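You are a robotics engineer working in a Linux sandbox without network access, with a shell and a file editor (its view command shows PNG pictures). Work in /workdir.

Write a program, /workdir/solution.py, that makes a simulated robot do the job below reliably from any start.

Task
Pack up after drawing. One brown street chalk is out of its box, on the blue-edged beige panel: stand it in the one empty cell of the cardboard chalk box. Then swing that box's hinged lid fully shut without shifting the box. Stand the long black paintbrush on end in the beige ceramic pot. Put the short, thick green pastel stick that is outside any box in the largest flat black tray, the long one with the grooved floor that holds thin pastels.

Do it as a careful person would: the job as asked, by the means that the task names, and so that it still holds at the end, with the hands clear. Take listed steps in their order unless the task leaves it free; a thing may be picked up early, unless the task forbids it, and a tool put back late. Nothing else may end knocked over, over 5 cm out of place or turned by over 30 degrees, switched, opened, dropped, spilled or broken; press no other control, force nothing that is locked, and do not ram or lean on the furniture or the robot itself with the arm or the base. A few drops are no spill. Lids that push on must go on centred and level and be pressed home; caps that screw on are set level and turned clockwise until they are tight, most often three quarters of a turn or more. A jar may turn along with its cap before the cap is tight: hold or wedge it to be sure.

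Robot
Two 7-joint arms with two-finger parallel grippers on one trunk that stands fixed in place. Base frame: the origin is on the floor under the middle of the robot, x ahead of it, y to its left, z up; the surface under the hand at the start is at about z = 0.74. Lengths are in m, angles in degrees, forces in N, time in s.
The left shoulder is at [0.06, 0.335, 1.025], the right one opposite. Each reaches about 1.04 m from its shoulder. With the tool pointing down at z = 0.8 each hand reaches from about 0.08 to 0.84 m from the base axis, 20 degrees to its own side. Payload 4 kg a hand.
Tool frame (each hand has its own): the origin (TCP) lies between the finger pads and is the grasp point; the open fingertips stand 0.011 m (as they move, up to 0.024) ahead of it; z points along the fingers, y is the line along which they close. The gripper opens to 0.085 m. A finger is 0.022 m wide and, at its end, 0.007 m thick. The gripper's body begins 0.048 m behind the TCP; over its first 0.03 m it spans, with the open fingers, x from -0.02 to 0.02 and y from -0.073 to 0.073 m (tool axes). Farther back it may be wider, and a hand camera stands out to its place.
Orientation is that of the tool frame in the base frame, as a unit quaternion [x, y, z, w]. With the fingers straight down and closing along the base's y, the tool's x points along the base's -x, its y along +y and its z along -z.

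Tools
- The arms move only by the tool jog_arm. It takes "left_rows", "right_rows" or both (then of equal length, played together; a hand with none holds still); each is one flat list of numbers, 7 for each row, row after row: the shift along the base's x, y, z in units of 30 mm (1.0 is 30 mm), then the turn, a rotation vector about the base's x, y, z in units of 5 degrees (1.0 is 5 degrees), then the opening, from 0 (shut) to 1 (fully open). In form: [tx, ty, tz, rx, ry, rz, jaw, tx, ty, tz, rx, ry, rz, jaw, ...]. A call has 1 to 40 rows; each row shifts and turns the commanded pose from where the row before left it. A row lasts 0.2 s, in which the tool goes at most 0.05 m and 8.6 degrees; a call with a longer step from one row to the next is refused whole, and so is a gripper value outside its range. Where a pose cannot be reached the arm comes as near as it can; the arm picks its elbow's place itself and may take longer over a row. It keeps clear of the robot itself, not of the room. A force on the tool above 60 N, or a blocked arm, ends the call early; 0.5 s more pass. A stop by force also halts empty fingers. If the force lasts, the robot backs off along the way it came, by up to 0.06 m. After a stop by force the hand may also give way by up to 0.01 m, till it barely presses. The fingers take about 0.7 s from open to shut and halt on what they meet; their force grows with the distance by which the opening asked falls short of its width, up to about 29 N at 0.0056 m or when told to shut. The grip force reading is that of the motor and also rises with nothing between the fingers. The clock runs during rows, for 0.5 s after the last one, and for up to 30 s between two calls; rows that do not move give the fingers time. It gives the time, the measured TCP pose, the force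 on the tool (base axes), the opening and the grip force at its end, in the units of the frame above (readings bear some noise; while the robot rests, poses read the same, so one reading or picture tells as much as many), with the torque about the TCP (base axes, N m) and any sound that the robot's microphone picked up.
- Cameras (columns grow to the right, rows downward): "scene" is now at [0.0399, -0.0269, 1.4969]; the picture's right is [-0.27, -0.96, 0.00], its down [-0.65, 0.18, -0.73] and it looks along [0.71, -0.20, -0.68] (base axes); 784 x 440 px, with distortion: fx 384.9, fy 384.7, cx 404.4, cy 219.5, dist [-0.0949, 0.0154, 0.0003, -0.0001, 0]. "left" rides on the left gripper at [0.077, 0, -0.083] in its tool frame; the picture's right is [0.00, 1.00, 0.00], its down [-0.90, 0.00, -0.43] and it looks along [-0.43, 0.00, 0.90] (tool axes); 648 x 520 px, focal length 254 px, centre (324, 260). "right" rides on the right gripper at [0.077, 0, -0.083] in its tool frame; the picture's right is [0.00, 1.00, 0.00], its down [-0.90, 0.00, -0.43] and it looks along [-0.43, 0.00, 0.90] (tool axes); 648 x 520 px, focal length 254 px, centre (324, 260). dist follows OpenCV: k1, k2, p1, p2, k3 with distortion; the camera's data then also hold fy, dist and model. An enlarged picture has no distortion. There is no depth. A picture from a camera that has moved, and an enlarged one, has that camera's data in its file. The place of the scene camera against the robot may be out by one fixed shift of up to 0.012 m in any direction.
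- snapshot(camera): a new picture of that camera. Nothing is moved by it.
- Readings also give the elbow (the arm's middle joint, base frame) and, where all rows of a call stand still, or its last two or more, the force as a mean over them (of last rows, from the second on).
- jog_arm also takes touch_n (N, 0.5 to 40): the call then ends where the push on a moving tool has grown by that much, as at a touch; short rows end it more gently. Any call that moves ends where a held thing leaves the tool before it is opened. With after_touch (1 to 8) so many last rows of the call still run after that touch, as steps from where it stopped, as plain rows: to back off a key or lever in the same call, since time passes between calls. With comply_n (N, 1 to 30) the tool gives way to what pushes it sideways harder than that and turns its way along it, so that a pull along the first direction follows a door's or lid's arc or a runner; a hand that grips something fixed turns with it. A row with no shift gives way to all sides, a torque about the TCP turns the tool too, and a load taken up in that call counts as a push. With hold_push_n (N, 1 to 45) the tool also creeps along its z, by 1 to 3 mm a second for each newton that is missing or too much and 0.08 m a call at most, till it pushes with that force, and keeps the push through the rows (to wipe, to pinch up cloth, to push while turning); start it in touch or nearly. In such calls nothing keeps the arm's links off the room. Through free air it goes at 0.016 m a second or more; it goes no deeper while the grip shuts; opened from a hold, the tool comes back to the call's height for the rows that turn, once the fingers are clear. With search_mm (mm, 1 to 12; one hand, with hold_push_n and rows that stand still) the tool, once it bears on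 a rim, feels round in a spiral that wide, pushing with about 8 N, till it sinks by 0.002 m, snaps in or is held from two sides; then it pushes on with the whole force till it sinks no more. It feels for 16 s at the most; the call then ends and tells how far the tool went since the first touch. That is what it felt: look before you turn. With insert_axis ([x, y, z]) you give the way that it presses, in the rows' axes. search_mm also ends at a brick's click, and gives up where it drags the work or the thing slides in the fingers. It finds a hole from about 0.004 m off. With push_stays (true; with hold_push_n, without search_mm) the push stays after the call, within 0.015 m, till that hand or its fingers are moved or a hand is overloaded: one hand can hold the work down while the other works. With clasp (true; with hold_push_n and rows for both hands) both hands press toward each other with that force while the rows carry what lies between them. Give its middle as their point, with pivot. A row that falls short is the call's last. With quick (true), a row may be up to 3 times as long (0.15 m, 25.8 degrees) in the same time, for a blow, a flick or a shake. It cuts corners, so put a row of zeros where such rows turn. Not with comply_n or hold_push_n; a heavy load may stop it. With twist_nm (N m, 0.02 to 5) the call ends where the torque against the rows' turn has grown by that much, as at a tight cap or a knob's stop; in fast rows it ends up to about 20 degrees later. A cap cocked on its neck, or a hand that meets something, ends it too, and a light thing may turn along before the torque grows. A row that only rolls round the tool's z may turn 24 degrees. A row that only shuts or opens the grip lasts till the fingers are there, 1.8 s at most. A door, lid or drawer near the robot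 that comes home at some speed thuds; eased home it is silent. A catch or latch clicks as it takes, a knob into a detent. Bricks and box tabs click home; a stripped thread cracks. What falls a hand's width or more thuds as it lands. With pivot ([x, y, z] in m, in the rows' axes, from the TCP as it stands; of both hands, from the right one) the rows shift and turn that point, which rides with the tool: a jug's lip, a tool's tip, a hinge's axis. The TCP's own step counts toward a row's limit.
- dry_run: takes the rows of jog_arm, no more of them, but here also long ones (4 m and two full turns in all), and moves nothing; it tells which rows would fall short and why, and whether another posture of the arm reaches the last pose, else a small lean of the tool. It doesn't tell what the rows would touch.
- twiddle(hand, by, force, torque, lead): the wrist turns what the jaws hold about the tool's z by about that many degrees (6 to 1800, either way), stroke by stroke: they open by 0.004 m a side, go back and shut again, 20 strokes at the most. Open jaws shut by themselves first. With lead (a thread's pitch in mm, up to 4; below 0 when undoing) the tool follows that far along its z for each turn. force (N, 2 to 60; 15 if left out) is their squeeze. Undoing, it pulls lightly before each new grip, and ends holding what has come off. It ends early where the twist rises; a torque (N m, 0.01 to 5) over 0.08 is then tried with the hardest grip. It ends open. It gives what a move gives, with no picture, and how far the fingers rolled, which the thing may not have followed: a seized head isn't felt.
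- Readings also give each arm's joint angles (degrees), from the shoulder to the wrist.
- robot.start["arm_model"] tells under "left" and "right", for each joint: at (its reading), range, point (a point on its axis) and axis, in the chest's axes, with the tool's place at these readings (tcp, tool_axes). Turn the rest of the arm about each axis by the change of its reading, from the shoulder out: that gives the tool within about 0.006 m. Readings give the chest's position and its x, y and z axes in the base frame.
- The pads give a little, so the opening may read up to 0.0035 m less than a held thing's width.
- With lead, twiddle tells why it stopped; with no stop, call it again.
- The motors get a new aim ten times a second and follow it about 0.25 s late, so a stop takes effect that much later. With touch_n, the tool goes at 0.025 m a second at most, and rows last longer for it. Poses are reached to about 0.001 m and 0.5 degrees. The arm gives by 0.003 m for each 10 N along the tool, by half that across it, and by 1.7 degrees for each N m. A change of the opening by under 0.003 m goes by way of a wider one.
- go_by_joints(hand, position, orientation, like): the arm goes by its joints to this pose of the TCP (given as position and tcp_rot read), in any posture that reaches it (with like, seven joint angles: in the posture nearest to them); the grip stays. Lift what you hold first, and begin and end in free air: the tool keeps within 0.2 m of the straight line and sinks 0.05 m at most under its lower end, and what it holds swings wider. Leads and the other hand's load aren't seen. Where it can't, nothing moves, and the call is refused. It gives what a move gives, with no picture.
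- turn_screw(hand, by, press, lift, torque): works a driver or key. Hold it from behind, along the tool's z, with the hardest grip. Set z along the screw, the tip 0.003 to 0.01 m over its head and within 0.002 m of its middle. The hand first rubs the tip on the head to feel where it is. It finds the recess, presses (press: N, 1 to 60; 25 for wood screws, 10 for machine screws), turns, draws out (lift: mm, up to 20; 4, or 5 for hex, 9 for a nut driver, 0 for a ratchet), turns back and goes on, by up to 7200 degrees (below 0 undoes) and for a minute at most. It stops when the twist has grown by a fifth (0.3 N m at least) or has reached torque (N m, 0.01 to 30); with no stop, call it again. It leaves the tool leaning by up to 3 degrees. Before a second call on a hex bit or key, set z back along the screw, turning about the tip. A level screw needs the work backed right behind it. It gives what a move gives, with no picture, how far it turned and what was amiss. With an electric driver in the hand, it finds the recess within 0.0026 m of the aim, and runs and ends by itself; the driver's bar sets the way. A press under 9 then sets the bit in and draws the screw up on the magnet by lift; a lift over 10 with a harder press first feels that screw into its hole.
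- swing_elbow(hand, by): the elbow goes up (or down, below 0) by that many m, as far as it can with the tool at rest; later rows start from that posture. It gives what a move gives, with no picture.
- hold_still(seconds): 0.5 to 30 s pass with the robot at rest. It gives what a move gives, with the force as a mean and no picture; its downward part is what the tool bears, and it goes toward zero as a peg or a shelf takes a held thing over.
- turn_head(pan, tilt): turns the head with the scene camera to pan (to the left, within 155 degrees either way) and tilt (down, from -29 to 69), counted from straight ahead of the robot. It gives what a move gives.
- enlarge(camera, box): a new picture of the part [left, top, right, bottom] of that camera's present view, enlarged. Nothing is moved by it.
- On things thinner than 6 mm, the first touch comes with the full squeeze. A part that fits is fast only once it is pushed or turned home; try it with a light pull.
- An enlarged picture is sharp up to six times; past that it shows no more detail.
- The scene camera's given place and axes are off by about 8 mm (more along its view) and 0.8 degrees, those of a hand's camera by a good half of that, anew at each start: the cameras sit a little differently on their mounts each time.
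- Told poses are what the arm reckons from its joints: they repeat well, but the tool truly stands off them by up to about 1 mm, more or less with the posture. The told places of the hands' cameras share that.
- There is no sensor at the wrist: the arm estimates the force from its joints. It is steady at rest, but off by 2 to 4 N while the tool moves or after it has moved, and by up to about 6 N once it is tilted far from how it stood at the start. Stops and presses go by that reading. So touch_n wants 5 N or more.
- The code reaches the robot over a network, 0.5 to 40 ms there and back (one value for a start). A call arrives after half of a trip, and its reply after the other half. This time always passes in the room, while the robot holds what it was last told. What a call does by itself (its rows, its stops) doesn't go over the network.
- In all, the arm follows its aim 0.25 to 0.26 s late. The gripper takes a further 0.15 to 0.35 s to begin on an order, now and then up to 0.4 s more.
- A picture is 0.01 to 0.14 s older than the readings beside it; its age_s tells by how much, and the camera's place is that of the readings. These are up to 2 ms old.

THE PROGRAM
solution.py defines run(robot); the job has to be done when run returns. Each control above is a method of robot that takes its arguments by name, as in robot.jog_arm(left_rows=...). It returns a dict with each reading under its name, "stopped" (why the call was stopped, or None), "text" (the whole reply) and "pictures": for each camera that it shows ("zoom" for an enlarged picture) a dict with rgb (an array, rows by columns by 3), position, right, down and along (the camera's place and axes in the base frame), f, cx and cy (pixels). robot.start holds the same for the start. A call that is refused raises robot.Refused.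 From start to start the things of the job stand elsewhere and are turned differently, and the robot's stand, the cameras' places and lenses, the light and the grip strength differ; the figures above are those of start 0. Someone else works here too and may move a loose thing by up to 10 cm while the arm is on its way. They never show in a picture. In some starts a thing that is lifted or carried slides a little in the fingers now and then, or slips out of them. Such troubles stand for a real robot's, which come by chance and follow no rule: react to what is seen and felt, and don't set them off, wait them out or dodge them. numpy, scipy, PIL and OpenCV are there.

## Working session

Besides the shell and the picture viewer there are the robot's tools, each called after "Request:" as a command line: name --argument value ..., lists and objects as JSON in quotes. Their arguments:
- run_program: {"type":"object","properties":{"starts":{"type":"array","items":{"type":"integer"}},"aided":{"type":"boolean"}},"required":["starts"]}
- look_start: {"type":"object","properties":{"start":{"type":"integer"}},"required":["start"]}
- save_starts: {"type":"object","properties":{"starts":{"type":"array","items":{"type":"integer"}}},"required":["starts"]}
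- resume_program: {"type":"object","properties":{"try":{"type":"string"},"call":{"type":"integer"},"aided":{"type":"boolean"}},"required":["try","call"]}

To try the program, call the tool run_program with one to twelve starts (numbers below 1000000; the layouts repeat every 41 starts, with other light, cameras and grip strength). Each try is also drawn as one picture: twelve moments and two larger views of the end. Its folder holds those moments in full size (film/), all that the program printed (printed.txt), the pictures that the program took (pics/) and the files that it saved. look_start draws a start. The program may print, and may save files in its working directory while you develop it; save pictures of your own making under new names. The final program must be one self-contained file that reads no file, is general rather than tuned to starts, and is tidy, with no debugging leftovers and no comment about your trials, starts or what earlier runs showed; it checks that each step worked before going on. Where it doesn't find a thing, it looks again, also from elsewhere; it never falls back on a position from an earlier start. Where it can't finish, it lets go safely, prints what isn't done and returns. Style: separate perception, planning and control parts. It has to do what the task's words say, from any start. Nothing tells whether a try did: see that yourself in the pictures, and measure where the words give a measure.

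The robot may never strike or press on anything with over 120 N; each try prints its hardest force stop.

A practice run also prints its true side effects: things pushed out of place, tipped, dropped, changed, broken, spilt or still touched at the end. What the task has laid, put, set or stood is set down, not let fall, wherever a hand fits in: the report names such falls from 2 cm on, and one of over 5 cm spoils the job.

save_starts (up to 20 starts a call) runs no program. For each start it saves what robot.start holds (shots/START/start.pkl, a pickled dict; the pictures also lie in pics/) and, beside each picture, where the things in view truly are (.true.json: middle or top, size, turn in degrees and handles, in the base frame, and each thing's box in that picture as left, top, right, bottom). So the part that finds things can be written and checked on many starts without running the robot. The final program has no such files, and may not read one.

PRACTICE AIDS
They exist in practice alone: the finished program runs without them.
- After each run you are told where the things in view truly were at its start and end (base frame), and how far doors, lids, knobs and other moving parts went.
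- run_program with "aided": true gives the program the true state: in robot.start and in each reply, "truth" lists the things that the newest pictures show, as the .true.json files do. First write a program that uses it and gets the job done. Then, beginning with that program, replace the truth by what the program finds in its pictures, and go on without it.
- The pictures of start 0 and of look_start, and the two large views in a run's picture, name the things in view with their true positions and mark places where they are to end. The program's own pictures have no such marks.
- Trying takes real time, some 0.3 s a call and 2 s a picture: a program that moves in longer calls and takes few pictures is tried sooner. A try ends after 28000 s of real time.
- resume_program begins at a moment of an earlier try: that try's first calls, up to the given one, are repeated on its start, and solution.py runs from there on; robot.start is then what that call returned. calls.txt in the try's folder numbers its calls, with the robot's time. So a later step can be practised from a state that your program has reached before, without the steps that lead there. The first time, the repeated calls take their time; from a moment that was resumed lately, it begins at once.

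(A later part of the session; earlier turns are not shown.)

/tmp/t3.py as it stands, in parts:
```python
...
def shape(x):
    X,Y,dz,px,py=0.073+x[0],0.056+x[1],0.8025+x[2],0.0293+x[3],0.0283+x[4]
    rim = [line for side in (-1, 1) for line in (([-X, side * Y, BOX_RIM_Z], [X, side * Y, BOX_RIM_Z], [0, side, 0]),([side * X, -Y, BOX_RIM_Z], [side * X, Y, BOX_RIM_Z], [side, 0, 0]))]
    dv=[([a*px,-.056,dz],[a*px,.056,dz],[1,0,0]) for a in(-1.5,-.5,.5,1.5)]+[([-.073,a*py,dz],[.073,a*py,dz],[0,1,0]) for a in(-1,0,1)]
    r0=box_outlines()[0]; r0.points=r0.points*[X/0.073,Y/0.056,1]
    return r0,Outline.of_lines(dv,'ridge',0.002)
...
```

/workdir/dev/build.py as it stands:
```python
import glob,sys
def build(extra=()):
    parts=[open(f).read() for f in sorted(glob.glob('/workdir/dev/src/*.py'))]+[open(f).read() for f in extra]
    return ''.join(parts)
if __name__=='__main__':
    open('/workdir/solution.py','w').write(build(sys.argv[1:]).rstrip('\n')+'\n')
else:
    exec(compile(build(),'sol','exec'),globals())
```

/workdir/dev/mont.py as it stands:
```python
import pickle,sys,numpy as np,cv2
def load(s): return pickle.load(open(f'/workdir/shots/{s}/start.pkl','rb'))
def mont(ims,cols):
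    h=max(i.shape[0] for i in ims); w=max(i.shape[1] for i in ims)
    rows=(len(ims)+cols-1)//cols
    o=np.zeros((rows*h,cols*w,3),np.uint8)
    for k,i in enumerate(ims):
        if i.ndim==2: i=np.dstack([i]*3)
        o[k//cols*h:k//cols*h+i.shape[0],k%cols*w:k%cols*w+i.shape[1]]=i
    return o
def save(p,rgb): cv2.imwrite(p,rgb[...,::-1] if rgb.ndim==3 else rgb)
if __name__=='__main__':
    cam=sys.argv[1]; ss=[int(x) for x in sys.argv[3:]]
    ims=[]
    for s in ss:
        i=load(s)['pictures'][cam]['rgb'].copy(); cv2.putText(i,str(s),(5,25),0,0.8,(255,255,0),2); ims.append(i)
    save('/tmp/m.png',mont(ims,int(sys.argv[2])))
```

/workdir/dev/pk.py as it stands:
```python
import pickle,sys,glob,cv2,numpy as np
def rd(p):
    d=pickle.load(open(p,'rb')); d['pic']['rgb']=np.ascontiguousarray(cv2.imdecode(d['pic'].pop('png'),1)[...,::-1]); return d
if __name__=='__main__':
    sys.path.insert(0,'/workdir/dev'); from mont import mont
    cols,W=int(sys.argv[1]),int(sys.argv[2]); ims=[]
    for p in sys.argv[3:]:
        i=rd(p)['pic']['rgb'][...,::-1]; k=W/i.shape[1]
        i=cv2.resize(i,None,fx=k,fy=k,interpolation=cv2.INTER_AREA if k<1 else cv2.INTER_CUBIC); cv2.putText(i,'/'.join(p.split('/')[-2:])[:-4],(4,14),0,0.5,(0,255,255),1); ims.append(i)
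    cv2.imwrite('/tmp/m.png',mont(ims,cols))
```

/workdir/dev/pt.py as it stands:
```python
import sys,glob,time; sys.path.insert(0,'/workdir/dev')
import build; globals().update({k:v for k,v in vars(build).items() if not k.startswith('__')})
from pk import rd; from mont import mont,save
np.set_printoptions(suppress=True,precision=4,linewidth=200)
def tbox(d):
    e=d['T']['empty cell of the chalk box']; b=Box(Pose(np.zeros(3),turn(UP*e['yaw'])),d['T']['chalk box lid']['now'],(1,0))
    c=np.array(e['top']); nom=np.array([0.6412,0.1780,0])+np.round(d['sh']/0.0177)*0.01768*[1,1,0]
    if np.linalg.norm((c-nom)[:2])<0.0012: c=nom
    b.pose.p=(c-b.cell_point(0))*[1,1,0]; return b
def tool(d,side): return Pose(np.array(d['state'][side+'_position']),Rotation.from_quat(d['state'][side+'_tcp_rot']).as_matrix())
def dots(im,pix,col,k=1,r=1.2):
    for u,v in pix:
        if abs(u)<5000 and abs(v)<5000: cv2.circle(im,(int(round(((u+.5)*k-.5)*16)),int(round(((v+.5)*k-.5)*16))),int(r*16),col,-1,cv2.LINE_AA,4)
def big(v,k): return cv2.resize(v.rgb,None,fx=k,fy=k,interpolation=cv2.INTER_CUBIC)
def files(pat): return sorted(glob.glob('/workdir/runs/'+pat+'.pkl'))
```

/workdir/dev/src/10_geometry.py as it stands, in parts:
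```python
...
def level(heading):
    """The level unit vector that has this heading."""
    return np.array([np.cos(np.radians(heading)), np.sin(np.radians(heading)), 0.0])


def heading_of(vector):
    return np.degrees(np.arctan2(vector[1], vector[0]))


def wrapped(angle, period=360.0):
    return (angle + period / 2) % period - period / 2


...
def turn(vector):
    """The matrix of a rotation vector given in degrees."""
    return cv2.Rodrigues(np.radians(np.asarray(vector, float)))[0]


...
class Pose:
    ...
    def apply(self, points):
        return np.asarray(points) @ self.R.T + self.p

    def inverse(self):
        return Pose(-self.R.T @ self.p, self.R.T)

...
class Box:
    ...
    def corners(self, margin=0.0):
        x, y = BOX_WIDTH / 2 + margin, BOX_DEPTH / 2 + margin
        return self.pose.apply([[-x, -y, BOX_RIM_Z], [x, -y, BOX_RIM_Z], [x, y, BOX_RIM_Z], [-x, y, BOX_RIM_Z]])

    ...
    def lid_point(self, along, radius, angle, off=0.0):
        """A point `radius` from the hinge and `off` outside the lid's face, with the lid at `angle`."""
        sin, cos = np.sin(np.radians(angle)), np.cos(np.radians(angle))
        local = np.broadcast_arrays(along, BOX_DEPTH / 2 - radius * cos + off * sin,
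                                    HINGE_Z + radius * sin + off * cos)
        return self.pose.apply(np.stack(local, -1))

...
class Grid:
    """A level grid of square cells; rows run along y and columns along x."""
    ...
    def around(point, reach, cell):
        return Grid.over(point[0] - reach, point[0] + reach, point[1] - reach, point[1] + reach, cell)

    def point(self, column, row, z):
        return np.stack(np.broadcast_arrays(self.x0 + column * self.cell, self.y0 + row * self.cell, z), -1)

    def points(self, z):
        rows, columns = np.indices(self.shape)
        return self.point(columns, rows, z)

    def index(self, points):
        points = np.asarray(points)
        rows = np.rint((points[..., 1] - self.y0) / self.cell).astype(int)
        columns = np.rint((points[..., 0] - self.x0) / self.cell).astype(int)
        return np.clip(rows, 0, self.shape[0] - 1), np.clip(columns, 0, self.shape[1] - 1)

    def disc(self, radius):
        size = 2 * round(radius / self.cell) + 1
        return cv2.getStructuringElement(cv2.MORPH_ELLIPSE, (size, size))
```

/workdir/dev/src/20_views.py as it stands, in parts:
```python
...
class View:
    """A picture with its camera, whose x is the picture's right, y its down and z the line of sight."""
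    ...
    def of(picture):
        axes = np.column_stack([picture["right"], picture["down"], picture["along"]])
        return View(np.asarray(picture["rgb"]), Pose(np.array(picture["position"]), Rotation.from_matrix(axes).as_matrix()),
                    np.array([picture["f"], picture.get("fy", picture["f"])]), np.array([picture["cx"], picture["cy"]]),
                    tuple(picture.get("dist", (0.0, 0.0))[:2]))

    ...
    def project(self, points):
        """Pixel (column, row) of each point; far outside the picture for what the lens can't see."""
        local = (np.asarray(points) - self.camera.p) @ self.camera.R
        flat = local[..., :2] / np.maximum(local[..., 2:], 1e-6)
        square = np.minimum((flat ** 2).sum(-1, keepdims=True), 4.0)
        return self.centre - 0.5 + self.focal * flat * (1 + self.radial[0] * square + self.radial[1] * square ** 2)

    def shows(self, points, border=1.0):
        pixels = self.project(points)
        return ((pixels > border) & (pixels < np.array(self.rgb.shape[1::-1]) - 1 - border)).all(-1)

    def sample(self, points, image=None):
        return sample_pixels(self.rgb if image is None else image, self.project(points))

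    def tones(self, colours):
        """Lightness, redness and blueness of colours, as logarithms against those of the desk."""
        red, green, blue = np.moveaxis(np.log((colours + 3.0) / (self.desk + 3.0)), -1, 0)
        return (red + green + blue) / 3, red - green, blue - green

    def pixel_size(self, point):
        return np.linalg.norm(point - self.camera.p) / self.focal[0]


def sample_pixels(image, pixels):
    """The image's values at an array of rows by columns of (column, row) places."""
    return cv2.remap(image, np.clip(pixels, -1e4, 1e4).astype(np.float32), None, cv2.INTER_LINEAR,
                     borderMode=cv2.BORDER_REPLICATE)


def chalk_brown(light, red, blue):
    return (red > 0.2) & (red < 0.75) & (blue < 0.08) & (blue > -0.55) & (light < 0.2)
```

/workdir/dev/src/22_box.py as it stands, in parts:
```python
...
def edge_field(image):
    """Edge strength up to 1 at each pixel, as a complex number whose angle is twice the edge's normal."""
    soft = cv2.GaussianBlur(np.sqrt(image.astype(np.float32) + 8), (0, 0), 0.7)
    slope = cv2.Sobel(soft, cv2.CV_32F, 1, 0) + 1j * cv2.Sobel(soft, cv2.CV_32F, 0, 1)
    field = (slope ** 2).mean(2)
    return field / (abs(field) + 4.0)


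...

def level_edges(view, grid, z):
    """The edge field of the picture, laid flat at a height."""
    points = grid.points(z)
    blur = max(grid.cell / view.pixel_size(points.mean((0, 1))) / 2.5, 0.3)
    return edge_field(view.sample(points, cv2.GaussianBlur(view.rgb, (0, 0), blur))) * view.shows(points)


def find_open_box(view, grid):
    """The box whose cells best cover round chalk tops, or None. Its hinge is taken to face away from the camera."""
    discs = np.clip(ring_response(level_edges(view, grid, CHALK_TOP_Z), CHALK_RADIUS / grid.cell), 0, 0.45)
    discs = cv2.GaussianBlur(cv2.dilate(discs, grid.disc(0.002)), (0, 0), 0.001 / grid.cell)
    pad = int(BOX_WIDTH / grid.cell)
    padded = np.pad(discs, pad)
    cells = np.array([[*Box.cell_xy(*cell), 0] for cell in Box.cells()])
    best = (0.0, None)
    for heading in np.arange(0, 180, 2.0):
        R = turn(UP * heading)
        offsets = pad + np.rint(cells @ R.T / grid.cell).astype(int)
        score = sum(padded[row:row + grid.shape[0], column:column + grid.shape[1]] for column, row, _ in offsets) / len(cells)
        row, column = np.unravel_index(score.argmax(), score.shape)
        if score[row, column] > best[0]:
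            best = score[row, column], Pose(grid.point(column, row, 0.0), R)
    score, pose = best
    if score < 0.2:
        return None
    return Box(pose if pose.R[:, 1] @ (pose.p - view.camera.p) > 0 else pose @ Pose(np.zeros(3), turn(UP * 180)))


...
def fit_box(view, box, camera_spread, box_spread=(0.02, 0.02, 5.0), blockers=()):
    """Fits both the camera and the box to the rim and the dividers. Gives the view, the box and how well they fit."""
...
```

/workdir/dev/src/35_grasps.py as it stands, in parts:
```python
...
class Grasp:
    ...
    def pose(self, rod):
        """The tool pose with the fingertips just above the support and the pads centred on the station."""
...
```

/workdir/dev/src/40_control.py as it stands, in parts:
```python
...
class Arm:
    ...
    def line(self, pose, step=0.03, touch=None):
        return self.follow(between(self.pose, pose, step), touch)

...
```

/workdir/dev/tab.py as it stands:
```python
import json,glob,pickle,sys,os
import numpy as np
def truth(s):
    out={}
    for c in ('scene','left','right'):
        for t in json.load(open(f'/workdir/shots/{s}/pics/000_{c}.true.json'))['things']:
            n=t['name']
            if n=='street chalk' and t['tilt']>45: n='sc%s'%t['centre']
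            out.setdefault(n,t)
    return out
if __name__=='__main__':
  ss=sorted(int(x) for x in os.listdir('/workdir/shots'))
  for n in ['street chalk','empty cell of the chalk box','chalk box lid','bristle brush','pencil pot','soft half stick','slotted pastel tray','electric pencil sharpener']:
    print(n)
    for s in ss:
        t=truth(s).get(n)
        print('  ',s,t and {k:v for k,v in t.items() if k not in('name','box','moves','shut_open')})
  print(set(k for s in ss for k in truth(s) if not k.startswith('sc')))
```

View /tmp/m.png

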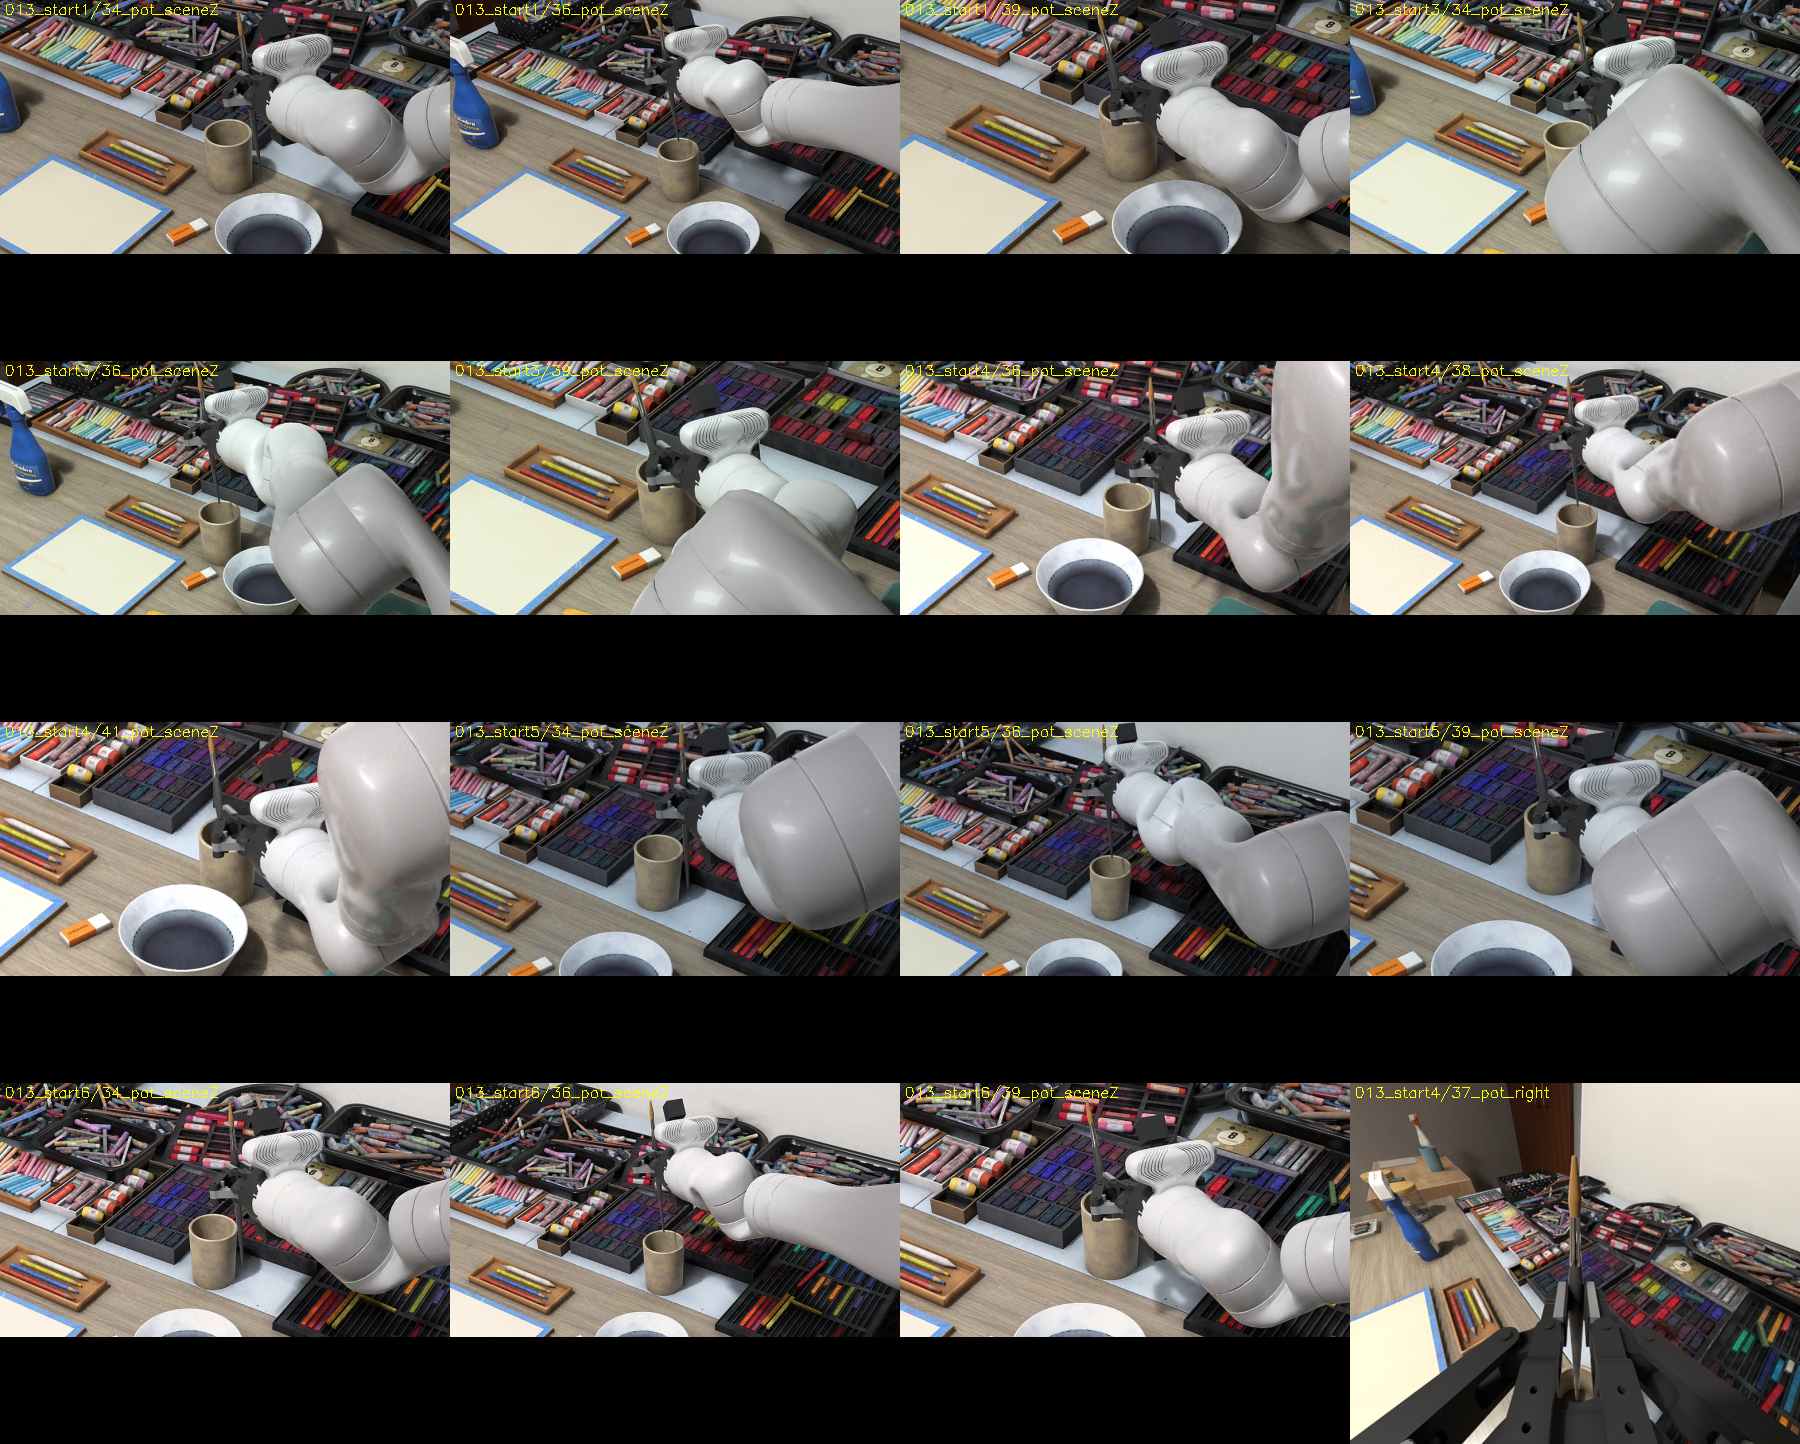

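```bash
cd /workdir/dev; cat >> pt.py <<'E'
from tab import truth
from mont import load
def shot(s,cam='scene'):
    st=load(s); T=truth(s); sh=np.array(T['chalk box lid']['pivot'])-[0.691,0.0865,0.816]; sh[2]=0
    return dict(pic=st['pictures'][cam],T=T,now=T,sh=sh,state=st)
def trod(d,name):
    n,L,r={'chalk':('street chalk',CHALK_LENGTH,CHALK_RADIUS),'brush':('bristle brush',.22,.006),'stick':('soft half stick',.038,.007)}[name]
    t=d['T'][n]; c=np.array(t['centre']); c[2]=t['foot_top_z'][0]+r
    return Rod(c,level(t['yaw']),L,r)
def short(f): return f.split('runs/')[1][:-4].replace('start','s')
E
cat > t.py <<'E'
from pt import *
def desk_colour(view, points):
    colours = view.sample(points[None])[0][view.shows(points)].astype(float)
    light = colours.mean(1)
    return np.median(colours[light > 0.55 * np.percentile(light, 80)], axis=0)
P=DESK_GRID.points(DESK_Z)[::5,::5].reshape(-1,3)
for f in files('01[23]*/04_survey*'):
    d=rd(f); v=View.of(d['pic']); 
    try: b=find_open_box(v,Grid.around([0.65,0.13],0.2,0.002)); v2,b2,sh=fit_box(v,b,SCENE_CAMERA_SPREAD); v=replace(v2,camera=tbox(d).pose@b2.pose.inverse()@v2.camera)
    except KeyError: continue
    v.desk=desk_colour(v,P); sh=d['sh']*[1,1,0]
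    print(short(f),v.desk)
    br=trod(d,'brush')
    pts=dict(desk1=[0.75,0.32,.74]+sh,desk2=[0.4,-0.02,.74]+sh,floor=[0.4,0.35,.74]+sh,cab=[0.4,-0.5,.74]+sh,panel=[0.97,0.1,.749]+sh,chalk=trod(d,'chalk').centre,stick=trod(d,'stick').centre,handle=br.at(0.0),bristle=br.at(0.09),pot=np.array(d['T']['pencil pot']['centre'])+[-0.03,0,0.01],sharp=[0.62,-0.28,0.862]+sh,lid=tbox(d).lid_point(0,0.1,101),side=tbox(d).pose.apply([0.075,0,0.78]))
    print('   ',' '.join(f"{k}{np.round(np.array(v.tones(v.sample(np.array(p)[None,None],cv2.blur(v.rgb,(3,3)))[0,0].astype(float))),2)}" for k,p in pts.items()))
E
python3 t.py
```

```text
012_s0/04_survey_sceneZ [163. 146. 120.]
    desk1[ 0.06 -0.   -0.  ] desk2[-0.08  0.02 -0.01] floor[-0.7   0.09 -0.06] cab[-0.22 -0.08  0.12] panel[ 0.48 -0.06  0.05] chalk[-0.03  0.24 -0.13] stick[-0.42 -0.81 -0.33] handle[-0.5  -0.06  0.15] bristle[-0.43  0.1  -0.14] pot[-0.25  0.04 -0.02] sharp[-0.48 -0.59  0.11] lid[0.16 0.06 0.01] side[-0.98  0.2  -0.15]
013_s1/04_survey_sceneZ [142. 129. 112.]
    desk1[ 0.05 -0.   -0.  ] desk2[-0.15  0.01  0.01] floor[-0.88  0.09 -0.  ] cab[-0.19 -0.11  0.13] panel[ 0.51 -0.06  0.03] chalk[-0.04  0.26 -0.14] stick[-0.34 -0.74 -0.28] handle[-0.79 -0.08  0.09] bristle[-0.42  0.07 -0.12] pot[-0.3   0.04  0.  ] sharp[-0.48 -0.6   0.12] lid[0.14 0.06 0.01] side[-0.99  0.17 -0.17]
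013_s3/04_survey_sceneZ [149. 141. 119.]
    desk1[ 0.06 -0.   -0.  ] desk2[-0.15  0.02  0.01] floor[-0.71  0.08 -0.01] cab[-0.22 -0.1   0.15] panel[ 0.5  -0.06  0.06] chalk[-0.05  0.25 -0.15] stick[-0.48 -0.8  -0.31] handle[-0.87 -0.05  0.08] bristle[-0.45  0.05 -0.09] pot[-0.19  0.03 -0.11] sharp[-0.5  -0.61  0.11] lid[0.12 0.07 0.02] side[-1.02  0.17 -0.13]
013_s4/04_survey_sceneZ [189. 173. 154.]
    desk1[ 0.05  0.01 -0.01] desk2[-0.13  0.01 -0.01] floor[-0.8   0.1  -0.05] cab[-0.09 -0.11  0.13] panel[ 0.39 -0.09  0.11] chalk[-0.03  0.25 -0.16] stick[-0.36 -0.78 -0.31] handle[-0.45 -0.06  0.11] bristle[-0.28  0.19 -0.3 ] pot[-0.35  0.04 -0.05] sharp[-0.47 -0.59  0.1 ] lid[0.12 0.08 0.  ] side[-0.99  0.17 -0.15]
013_s5/04_survey_sceneZ [134. 127. 114.]
    desk1[ 0.05 -0.    0.01] desk2[-0.13  0.02  0.  ] floor[-0.83  0.08 -0.05] cab[-0.21 -0.1   0.13] panel[ 0.51 -0.05  0.04] chalk[-0.05  0.25 -0.15] stick[-0.46 -0.78 -0.31] handle[-0.73 -0.05  0.14] bristle[-0.37  0.11 -0.12] pot[-0.22  0.02 -0.05] sharp[-0.49 -0.61  0.12] lid[0.13 0.06 0.  ] side[-1.02  0.16 -0.16]
013_s6/04_survey_sceneZ [170. 155. 138.]
    desk1[ 0.04  0.01 -0.  ] desk2[-0.16  0.01 -0.  ] floor[-0.77  0.12 -0.04] cab[-0.2  -0.1   0.12] panel[ 0.45 -0.06  0.07] chalk[-0.01  0.24 -0.15] stick[-0.43 -0.76 -0.3 ] handle[-0.68 -0.08  0.08] bristle[-0.47  0.11 -0.16] pot[-0.19  0.02 -0.09] sharp[-0.48 -0.6   0.11] lid[ 0.11  0.07 -0.01] side[-1.02  0.19 -0.15]
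```

```bash
cd /workdir/dev; cat > t.py <<'E'
from pt import *
ims=[]
for f in files('01[23]*/*rod_brush*')[::2][:7]+files('01[23]*/06_tile*')[:5]:
    d=rd(f); v=View.of(d['pic']); br=trod(d,'brush')
    a,c=np.meshgrid(np.arange(-0.14,0.14,0.0004),np.arange(-0.03,0.03,0.0004))
    im=v.sample(br.at(a)+c[...,None]*np.cross(br.axis,UP)).copy()
    for x in np.arange(-0.12,0.13,0.02): cv2.line(im,(int((x+.14)/.0004),0),(int((x+.14)/.0004),12 if abs(x)>1e-6 else 30),(255,0,0),1)
    cv2.putText(im,short(f),(3,145),0,0.45,(0,0,255),1)
    ims.append(im)
save('/tmp/m.png',mont(ims,2)); print(d['T']['bristle brush'],d['T']['soft half stick'])
E
python3 t.py
```

```text
{'name': 'bristle brush', 'centre': [0.518, -0.082, 0.746], 'size': [0.22, 0.012, 0.012], 'yaw': 44.0, 'tilt': 0, 'foot_top_z': [0.74, 0.752]} {'name': 'soft half stick', 'centre': [0.505, 0.024, 0.747], 'size': [0.038, 0.014, 0.014], 'yaw': -168.0, 'tilt': 0, 'foot_top_z': [0.74, 0.754]}
```

View /tmp/m.png

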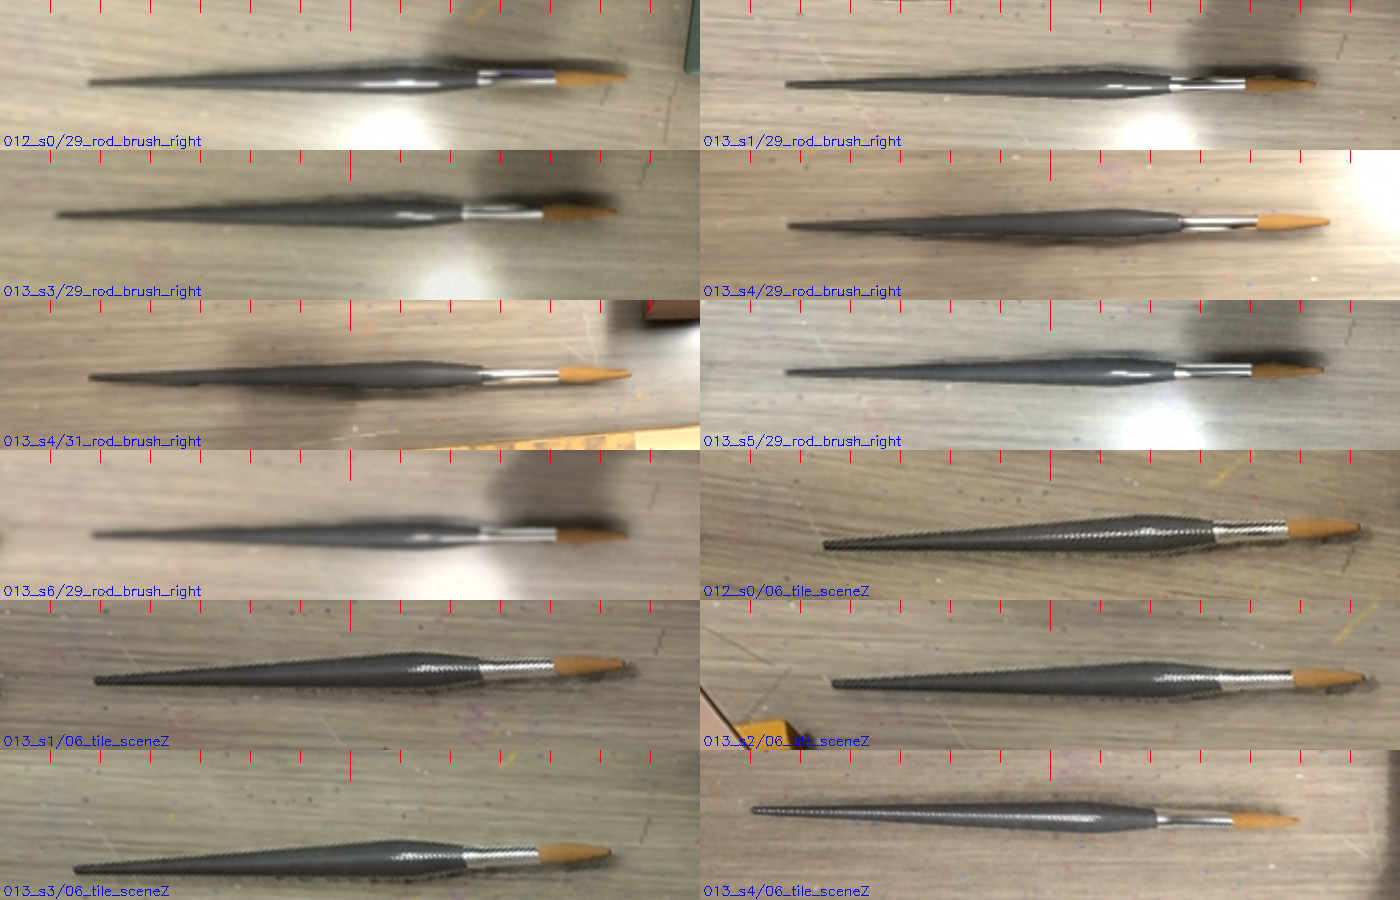

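```bash
cd /workdir/dev; python3 - <<'E'
import re
p='src/20_views.py'; s=open(p).read()
s=s[:s.index('def chalk_brown')]
s=s.replace('''    def pixel_size(self, point):
        return np.linalg.norm(point - self.camera.p) / self.focal[0]
''','''    def pixel_size(self, point):
        return np.linalg.norm(point - self.camera.p) / self.focal[0]

    def flat(self, grid, z):
        """The colours of the picture, laid flat on a grid at a height; black where the picture ends."""
        points = grid.points(z)
        blur = max(grid.cell / self.pixel_size(points.mean((0, 1))) / 2.5, 0.5)
        colours = self.sample(points, cv2.GaussianBlur(self.rgb.astype(np.float32), (0, 0), blur))
        return colours * self.shows(points)[..., None]

    def painted(self, grid, z, paint):
        return paint(*self.tones(self.flat(grid, z)))
''')
s+='''def desk_colour(view, points):
    """The usual colour at points that mostly lie on the bare desk; dark things in front of it are left out."""
    colours = view.sample(points[None, view.shows(points)])[0].astype(float)
    light = colours.mean(1)
    return np.median(colours[light > 0.55 * np.percentile(light, 80)], axis=0)


# Paints: tests on the tones of a picture.

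def desk_wood(light, red, blue):
    return (abs(red) < 0.07) & (abs(blue) < 0.09) & (light > -0.55) & (light < 0.3)


def chalk_brown(light, red, blue):
    return (red > 0.16) & (red < 0.75) & (blue < 0.05) & (blue > -0.55) & (light < 0.25)


def pastel_green(light, red, blue):
    return (red < -0.35) & (blue < -0.1) & (light > -1.8)


def sharpener_teal(light, red, blue):
    return (red < -0.35) & (blue > -0.03) & (blue < 0.3) & (light > -1.8)


def bottle_blue(light, red, blue):
    return (red < -0.4) & (blue > 0.5) & (light > -1.8) & (light < -0.2)


def tray_black(light, red, blue):
    return (light < -0.6) & (abs(red + 0.1) < 0.2) & (abs(blue - 0.15) < 0.25)


'''
open(p,'w').write(s)
p='src/22_box.py'; s=open(p).read()
a=s.index('def level_edges'); b=s.index('def find_open_box')
s=s[:a]+s[b:]
s=s.replace("level_edges(view, grid, CHALK_TOP_Z)","edge_field(view.flat(grid, CHALK_TOP_Z))")
s=s.replace("np.sqrt(image.astype(np.float32) + 8)","np.sqrt(image + 8)")
open(p,'w').write(s)
E
cat > src/23_rods.py <<'E'
# ======================================================================================
# Perception: things that lie flat
# ======================================================================================

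def match_stencil(layers, grid, headings):
    """Where a stencil fits best: its score, place and heading.

    Each layer is a flat image with its strips (weight, start, end, inner, outer): a strip runs from start to end
    along the stencil, from inner to outer on both sides of it, and adds the image's mean there times its weight.
    """
    reach = int(max(np.hypot(max(-start, end), outer) for _, strips in layers for _, start, end, _, outer in strips) / grid.cell) + 1
    ticks = np.arange(-reach, reach + 1, dtype=np.float32) * grid.cell

    def within(values, low, high):
        return np.clip(np.minimum(values - low, high - values) / grid.cell + 0.5, 0, 1)

    best = (-np.inf, None, None)
    for heading in headings:
        cos, sin, _ = level(heading)
        along, across = cos * ticks + sin * ticks[:, None], abs(cos * ticks[:, None] - sin * ticks)
        score = 0.0
        for image, strips in layers:
            shapes = [(weight, within(along, start, end) * within(across, inner or -1.0, outer))
                      for weight, start, end, inner, outer in strips]
            kernel = sum(weight * shape / shape.sum() for weight, shape in shapes)
            score = score + cv2.filter2D(image.astype(np.float32), -1, kernel, borderType=cv2.BORDER_CONSTANT)
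        row, column = np.unravel_index(score.argmax(), score.shape)
        if score[row, column] > best[0]:
            best = score[row, column], grid.point(column, row, 0.0), heading
    return best


def patch_layers(body, around, length, width, gap):
    """A stencil for a patch of `body` with nothing of `around` beside it or at its ends."""
    end, side = length / 2, width / 2
    return [(body, [(1.0, -end, end, 0, side)]),
            (around, [(-0.7, -end, end, side + gap, side + gap + 0.007), (-0.3, end + gap, end + gap + 0.007, 0, side),
                      (-0.3, -end - gap - 0.007, -end - gap, 0, side)])]


def chalk_layers(view, grid, floor):
    light, red, blue = view.tones(view.flat(grid, floor + CHALK_RADIUS))
    brown = chalk_brown(light, red, blue)
    return patch_layers(brown, np.maximum(red > 0.16, 0.5 * (light < -0.7)), CHALK_LENGTH - 0.002, 2 * CHALK_RADIUS, 0.004)


def stick_layers(view, grid, floor):
    """Where the stick's outline at its top overlaps that at its foot, there is its footprint."""
    green = np.logical_and(*(view.painted(grid, floor + share * STICK_RADIUS, pastel_green) for share in (0.2, 1.8)))
    return patch_layers(green, green, STICK_LENGTH, 2 * STICK_RADIUS, 0.001)


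def brush_layers(view, grid, floor):
    """The handle is a thin dark line on plain ground, with tan bristles a little beyond its thick end."""
    colours = view.flat(grid, floor + BRUSH_RADIUS - 0.001)
    light, red, blue = view.tones(colours)
    ground_light, ground_red, ground_blue = view.tones(cv2.morphologyEx(colours, cv2.MORPH_CLOSE, grid.disc(0.011)))
    plain = (ground_light > -0.7) & (abs(ground_red) < 0.2) & (abs(ground_blue) < 0.3)
    dark, tan = np.clip((ground_light - light) / 0.5, 0, 1) * plain, np.clip((red - blue) / 0.6, 0, 1)
    return [(dark, [(0.7, -0.108, 0.05, 0, 0.002), (-0.7, -0.108, 0.05, 0.011, 0.017), (-0.1, -0.125, -0.11, 0, 0.002)]),
            (tan, [(0.3, 0.081, 0.106, 0, 0.002), (-0.2, 0.081, 0.106, 0.008, 0.014), (-0.15, 0.055, 0.079, 0, 0.002)])]


@dataclass
class Kind:
    """A kind of rod, and how it looks when it lies flat."""
    name: str
    length: float
    radius: float
    layers: object
    period: float       # the turn after which it looks the same


CHALK = Kind("chalk", CHALK_LENGTH, CHALK_RADIUS, chalk_layers, 180)
BRUSH = Kind("brush", BRUSH_LENGTH, BRUSH_RADIUS, brush_layers, 360)
STICK = Kind("stick", STICK_LENGTH, STICK_RADIUS, stick_layers, 180)


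def find_lying(view, kind, grid, floor=DESK_Z, allowed=True):
    """The rod of this kind that lies on the allowed cells of the grid, or None."""
    layers = kind.layers(view, grid, floor)
    layers[0] = layers[0][0] * allowed, layers[0][1]
    step = min(np.degrees(4 * grid.cell / kind.length), 10)
    score, place, heading = match_stencil(layers, grid, np.arange(0, kind.period, step))
    global SCORE
    SCORE = score
    if score < 0.3:
        return None
    close = Grid.around(place, kind.length / 2 + 0.03, 0.001 if kind is BRUSH else 0.0005)
    score, place, heading = match_stencil(kind.layers(view, close, floor), close, heading + np.linspace(-step, step, 11))
    SCORE = score
    return Rod(place + UP * (floor + kind.radius), level(heading), kind.length, kind.radius) if score > 0.3 else None


E
cat >> pt.py <<'E'
PD=DESK_GRID.points(DESK_Z)[::5,::5].reshape(-1,3)
def off_box(view,box,grid,z):
    pts=np.vstack([box.corners(0.004),box.corners(0.004)*[1,1,0]+UP*DESK_Z,box.lid_point(np.array([-.078,.078]),LID_LENGTH,box.lid_angle)])
    hull=cv2.convexHull(view.project(pts).astype(np.float32)); m=np.ones(view.rgb.shape[:2],np.uint8); cv2.fillConvexPoly(m,np.rint(hull).astype(np.int32),0)
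    return view.sample(grid.points(z),m)>0
def err(r,t,per=180):
    if r is None: return 'NONE'
    e=(r.centre-t.centre)*1000; return f"{e@t.axis:5.1f} {e@np.cross(t.axis,UP):5.1f} {wrapped(heading_of(r.axis)-heading_of(t.axis),per):5.1f}"
E
cat > t.py <<'E'
from pt import *
items=[(f'shot{s}',shot(s)) for s in range(30)]+[(short(f),rd(f)) for f in files('01[23]*/04_survey*')]
for n,d in items:
    v=View.of(d['pic']); v.desk=desk_colour(v,PD); out=n[:8].ljust(9)
    box=Box(Pose(np.array([0.6505,0.1275,0])+d['sh']*[1,1,0],turn(UP*-135)),101,(1,0)); al=off_box(v,box,DESK_GRID,0.75)
    for k in (CHALK,BRUSH,STICK):
        t0=time.time(); r=find_lying(v,k,DESK_GRID,0.749 if k is CHALK else DESK_Z,al)
        out+=f"| {err(r,trod(d,k.name),k.period)} s{build.SCORE:.2f} {time.time()-t0:.1f}s"
    print(out,flush=True)
E
python3 t.py
```

```text
Traceback (most recent call last):
  File "/workdir/dev/t.py", line 8, in <module>
    out+=f"| {err(r,trod(d,k.name),k.period)} s{build.SCORE:.2f} {time.time()-t0:.1f}s"
                                                ^^^^^^^^^^^
AttributeError: 'function' object has no attribute 'SCORE'
```

```bash
cd /workdir/dev; sed -i 's/^import build; globals/import build as B; build=B; globals/' pt.py; sed -i 's/build\.SCORE/B.SCORE/' t.py; python3 t.py
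```

```text
shot0    |  25.2 -185.3  86.0 s0.77 3.6s|  15.6   5.8   1.6 s0.72 9.7s|  11.4  -8.3  -1.0 s0.78 1.6s
shot1    |   9.3   0.4   1.7 s0.83 3.2s| -60.3   1.8 -179.7 s0.76 14.3s|  -6.1   2.6   2.0 s0.67 0.8s
shot2    |  29.8 -186.3  86.0 s0.78 3.3s|  19.6   6.3   0.1 s0.68 13.9s|   7.3  16.4   2.0 s0.66 1.6s
shot3    |   0.8  16.6   8.2 s0.79 1.9s| -67.4  16.3 -179.7 s0.78 10.0s|  12.7   3.8  -4.0 s0.75 0.9s
shot4    |  28.8 -186.0  84.7 s0.78 1.4s| -301.8 414.7 -132.3 s0.61 9.5s|  11.3  -5.3   2.0 s0.71 1.6s
shot5    | -28.1 -184.9  84.7 s0.77 2.9s| -82.9  14.1 179.9 s0.75 10.2s| -20.8   0.8  -2.0 s0.71 1.6s
shot6    |  24.5 -149.9  87.3 s0.78 2.3s| -49.6  28.6 -177.6 s0.76 11.9s|  17.9  15.0   4.0 s0.72 1.9s
shot7    |  20.3 -186.7  83.4 s0.71 2.8s| -50.0   8.7 -178.0 s0.73 17.1s|   5.1  21.2   3.0 s0.66 2.1s
shot8    | -18.6 -15.6   5.6 s0.78 2.5s| -74.2 -16.6 -179.2 s0.71 11.3s| -10.9 -14.0  -2.0 s0.69 1.0s
shot9    |  34.1 -194.1  84.7 s0.77 2.8s| -40.4   0.0 -179.2 s0.76 15.0s|   2.5 -20.3  -2.0 s0.78 1.1s
shot10   |   2.6 -203.6  80.8 s0.72 1.4s| -62.0  -6.1 -178.8 s0.75 8.1s|   5.5  -8.3  -3.0 s0.63 0.8s
shot11   |  44.7 -152.4  87.3 s0.81 1.6s|  18.4 -21.2  -0.5 s0.77 7.5s|  20.6 -19.9  -4.0 s0.68 0.8s
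shot12   |  -4.8 -210.4  84.7 s0.75 1.5s|  10.9  13.6  -1.3 s0.70 7.5s| -14.0   6.5   2.0 s0.69 0.9s
shot13   |  25.2  14.1   3.0 s0.84 1.8s|  12.3   7.7   2.4 s0.75 7.7s|  12.8  -6.6   5.0 s0.73 0.9s
shot14   |   2.3 -181.4  84.7 s0.76 1.6s|   0.8  11.4   0.8 s0.72 7.6s|  -1.5   4.3   0.0 s0.71 0.8s
shot15   |  14.3 -206.8  82.1 s0.71 1.4s| -371.8 319.5 -128.9 s0.63 5.9s|  16.2  -6.8   4.0 s0.71 0.6s
shot16   |  29.5 -170.4  86.0 s0.80 1.1s| -51.2  17.9 -179.2 s0.74 5.7s|  -5.9  13.6   5.0 s0.67 0.7s
shot17   |  29.1 -209.0  82.1 s0.70 1.5s| -46.7 -14.5 -179.7 s0.76 8.3s| -21.1 -10.4  -2.0 s0.77 1.0s
shot18   |  20.3 -181.0  84.7 s0.75 1.8s|   2.0 -11.2  -0.1 s0.79 10.1s|   0.4  14.2  -7.0 s0.61 1.9s
shot19   |  11.8  19.1   5.6 s0.78 2.2s| -219.5 604.2  84.6 s0.64 9.4s|   8.0  -9.5   0.0 s0.63 1.3s
shot20   |  21.4 -183.5  84.7 s0.73 1.3s| -53.3   3.6 -178.4 s0.77 7.4s| -10.7   9.8   5.0 s0.67 1.9s
shot21   |  24.5 -214.3  84.7 s0.73 2.1s| -20.9 -17.0  -0.7 s0.82 5.9s|  -0.9  26.6   0.0 s0.79 0.7s
shot22   |  29.8 -172.9  88.6 s0.79 1.2s|  15.0  10.7   1.6 s0.76 5.8s|  15.2  -9.7   1.0 s0.81 0.7s
shot23   |  11.1 -14.8   6.9 s0.83 1.2s|   9.7 -10.1   0.8 s0.77 6.0s| -14.7   0.5   0.0 s0.74 0.7s
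shot24   |  -5.2 -179.6  83.4 s0.77 1.3s|   7.6   7.9   0.3 s0.75 6.0s|   5.6  -8.4  -2.0 s0.71 0.7s
shot25   |  27.4 -191.6  83.4 s0.72 1.2s| -41.3   4.9 179.9 s0.75 6.2s|  18.0  11.3  -5.0 s0.60 1.0s
shot26   |   0.8  -1.1   0.4 s0.82 1.6s|  -0.8   2.1   0.8 s0.76 9.0s|   1.7   1.2  -4.0 s0.77 2.0s
shot27   |   7.6   1.4   5.6 s0.77 3.5s|   1.4   0.1   1.2 s0.76 10.3s|   0.2   4.0  -1.0 s0.82 2.1s
shot28   |  -2.7   4.6   8.2 s0.76 1.8s|  -2.0   9.2   0.6 s0.75 10.2s|   5.7   2.0  -2.0 s0.76 1.1s
shot29   |  26.3 -192.0  88.6 s0.78 3.4s| -46.8   0.4 179.5 s0.71 7.5s| -15.2  -4.1   8.0 s0.65 0.8s
012_s0/0 |  23.5 -187.0  84.7 s0.69 2.0s|  14.2   5.6   2.0 s0.77 14.0s|  10.0  -9.0   1.0 s0.85 1.4s
013_s1/0 |  11.8 -188.8  86.0 s0.72 3.3s|   2.2  -0.6   1.6 s0.76 11.5s|  -8.2   2.5   2.0 s0.77 1.1s
013_s2/0 |  26.0 -191.6  84.7 s0.71 1.9s|  17.6   2.7   0.5 s0.77 8.7s|   8.0  12.9   2.0 s0.77 1.6s
013_s3/0 |   5.4  17.0   3.0 s0.77 3.2s|  -4.3  14.6   1.6 s0.78 12.9s|  11.6   4.1   2.0 s0.75 1.8s
013_s4/0 |  26.0 -187.4  84.7 s0.77 2.7s|  -7.2  -5.5  -1.5 s0.67 7.9s|   8.6  -4.3   2.0 s0.83 0.7s
013_s5/0 | -25.3   1.8   1.7 s0.72 1.1s| -21.6   6.0   0.3 s0.77 5.7s| -19.5  -5.1  -2.0 s0.82 0.7s
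013_s6/0 |  21.4 -150.3  87.3 s0.75 1.2s|   9.3  25.3   2.8 s0.76 5.7s|  15.2  15.7   4.0 s0.77 0.7s
```

```bash
cd /workdir/dev; cat > t.py <<'E'
from pt import *
ims=[]
for d in [shot(4),shot(19),rd(files('013_start3/04_survey*')[0])]:
    v=View.of(d['pic']); v.desk=desk_colour(v,PD); g=DESK_GRID
    L=brush_layers(v,g,DESK_Z)
    ims+= [np.rot90(v.flat(g,0.745).astype(np.uint8))[:, ::-1][:, ::-1], np.rot90((np.dstack([L[1][0],L[0][0],L[0][0]])*255).astype(np.uint8))]
save('/tmp/m.png',mont(ims[::2]+ims[1::2],3))
E
python3 t.py
```

```text
(no output)
```

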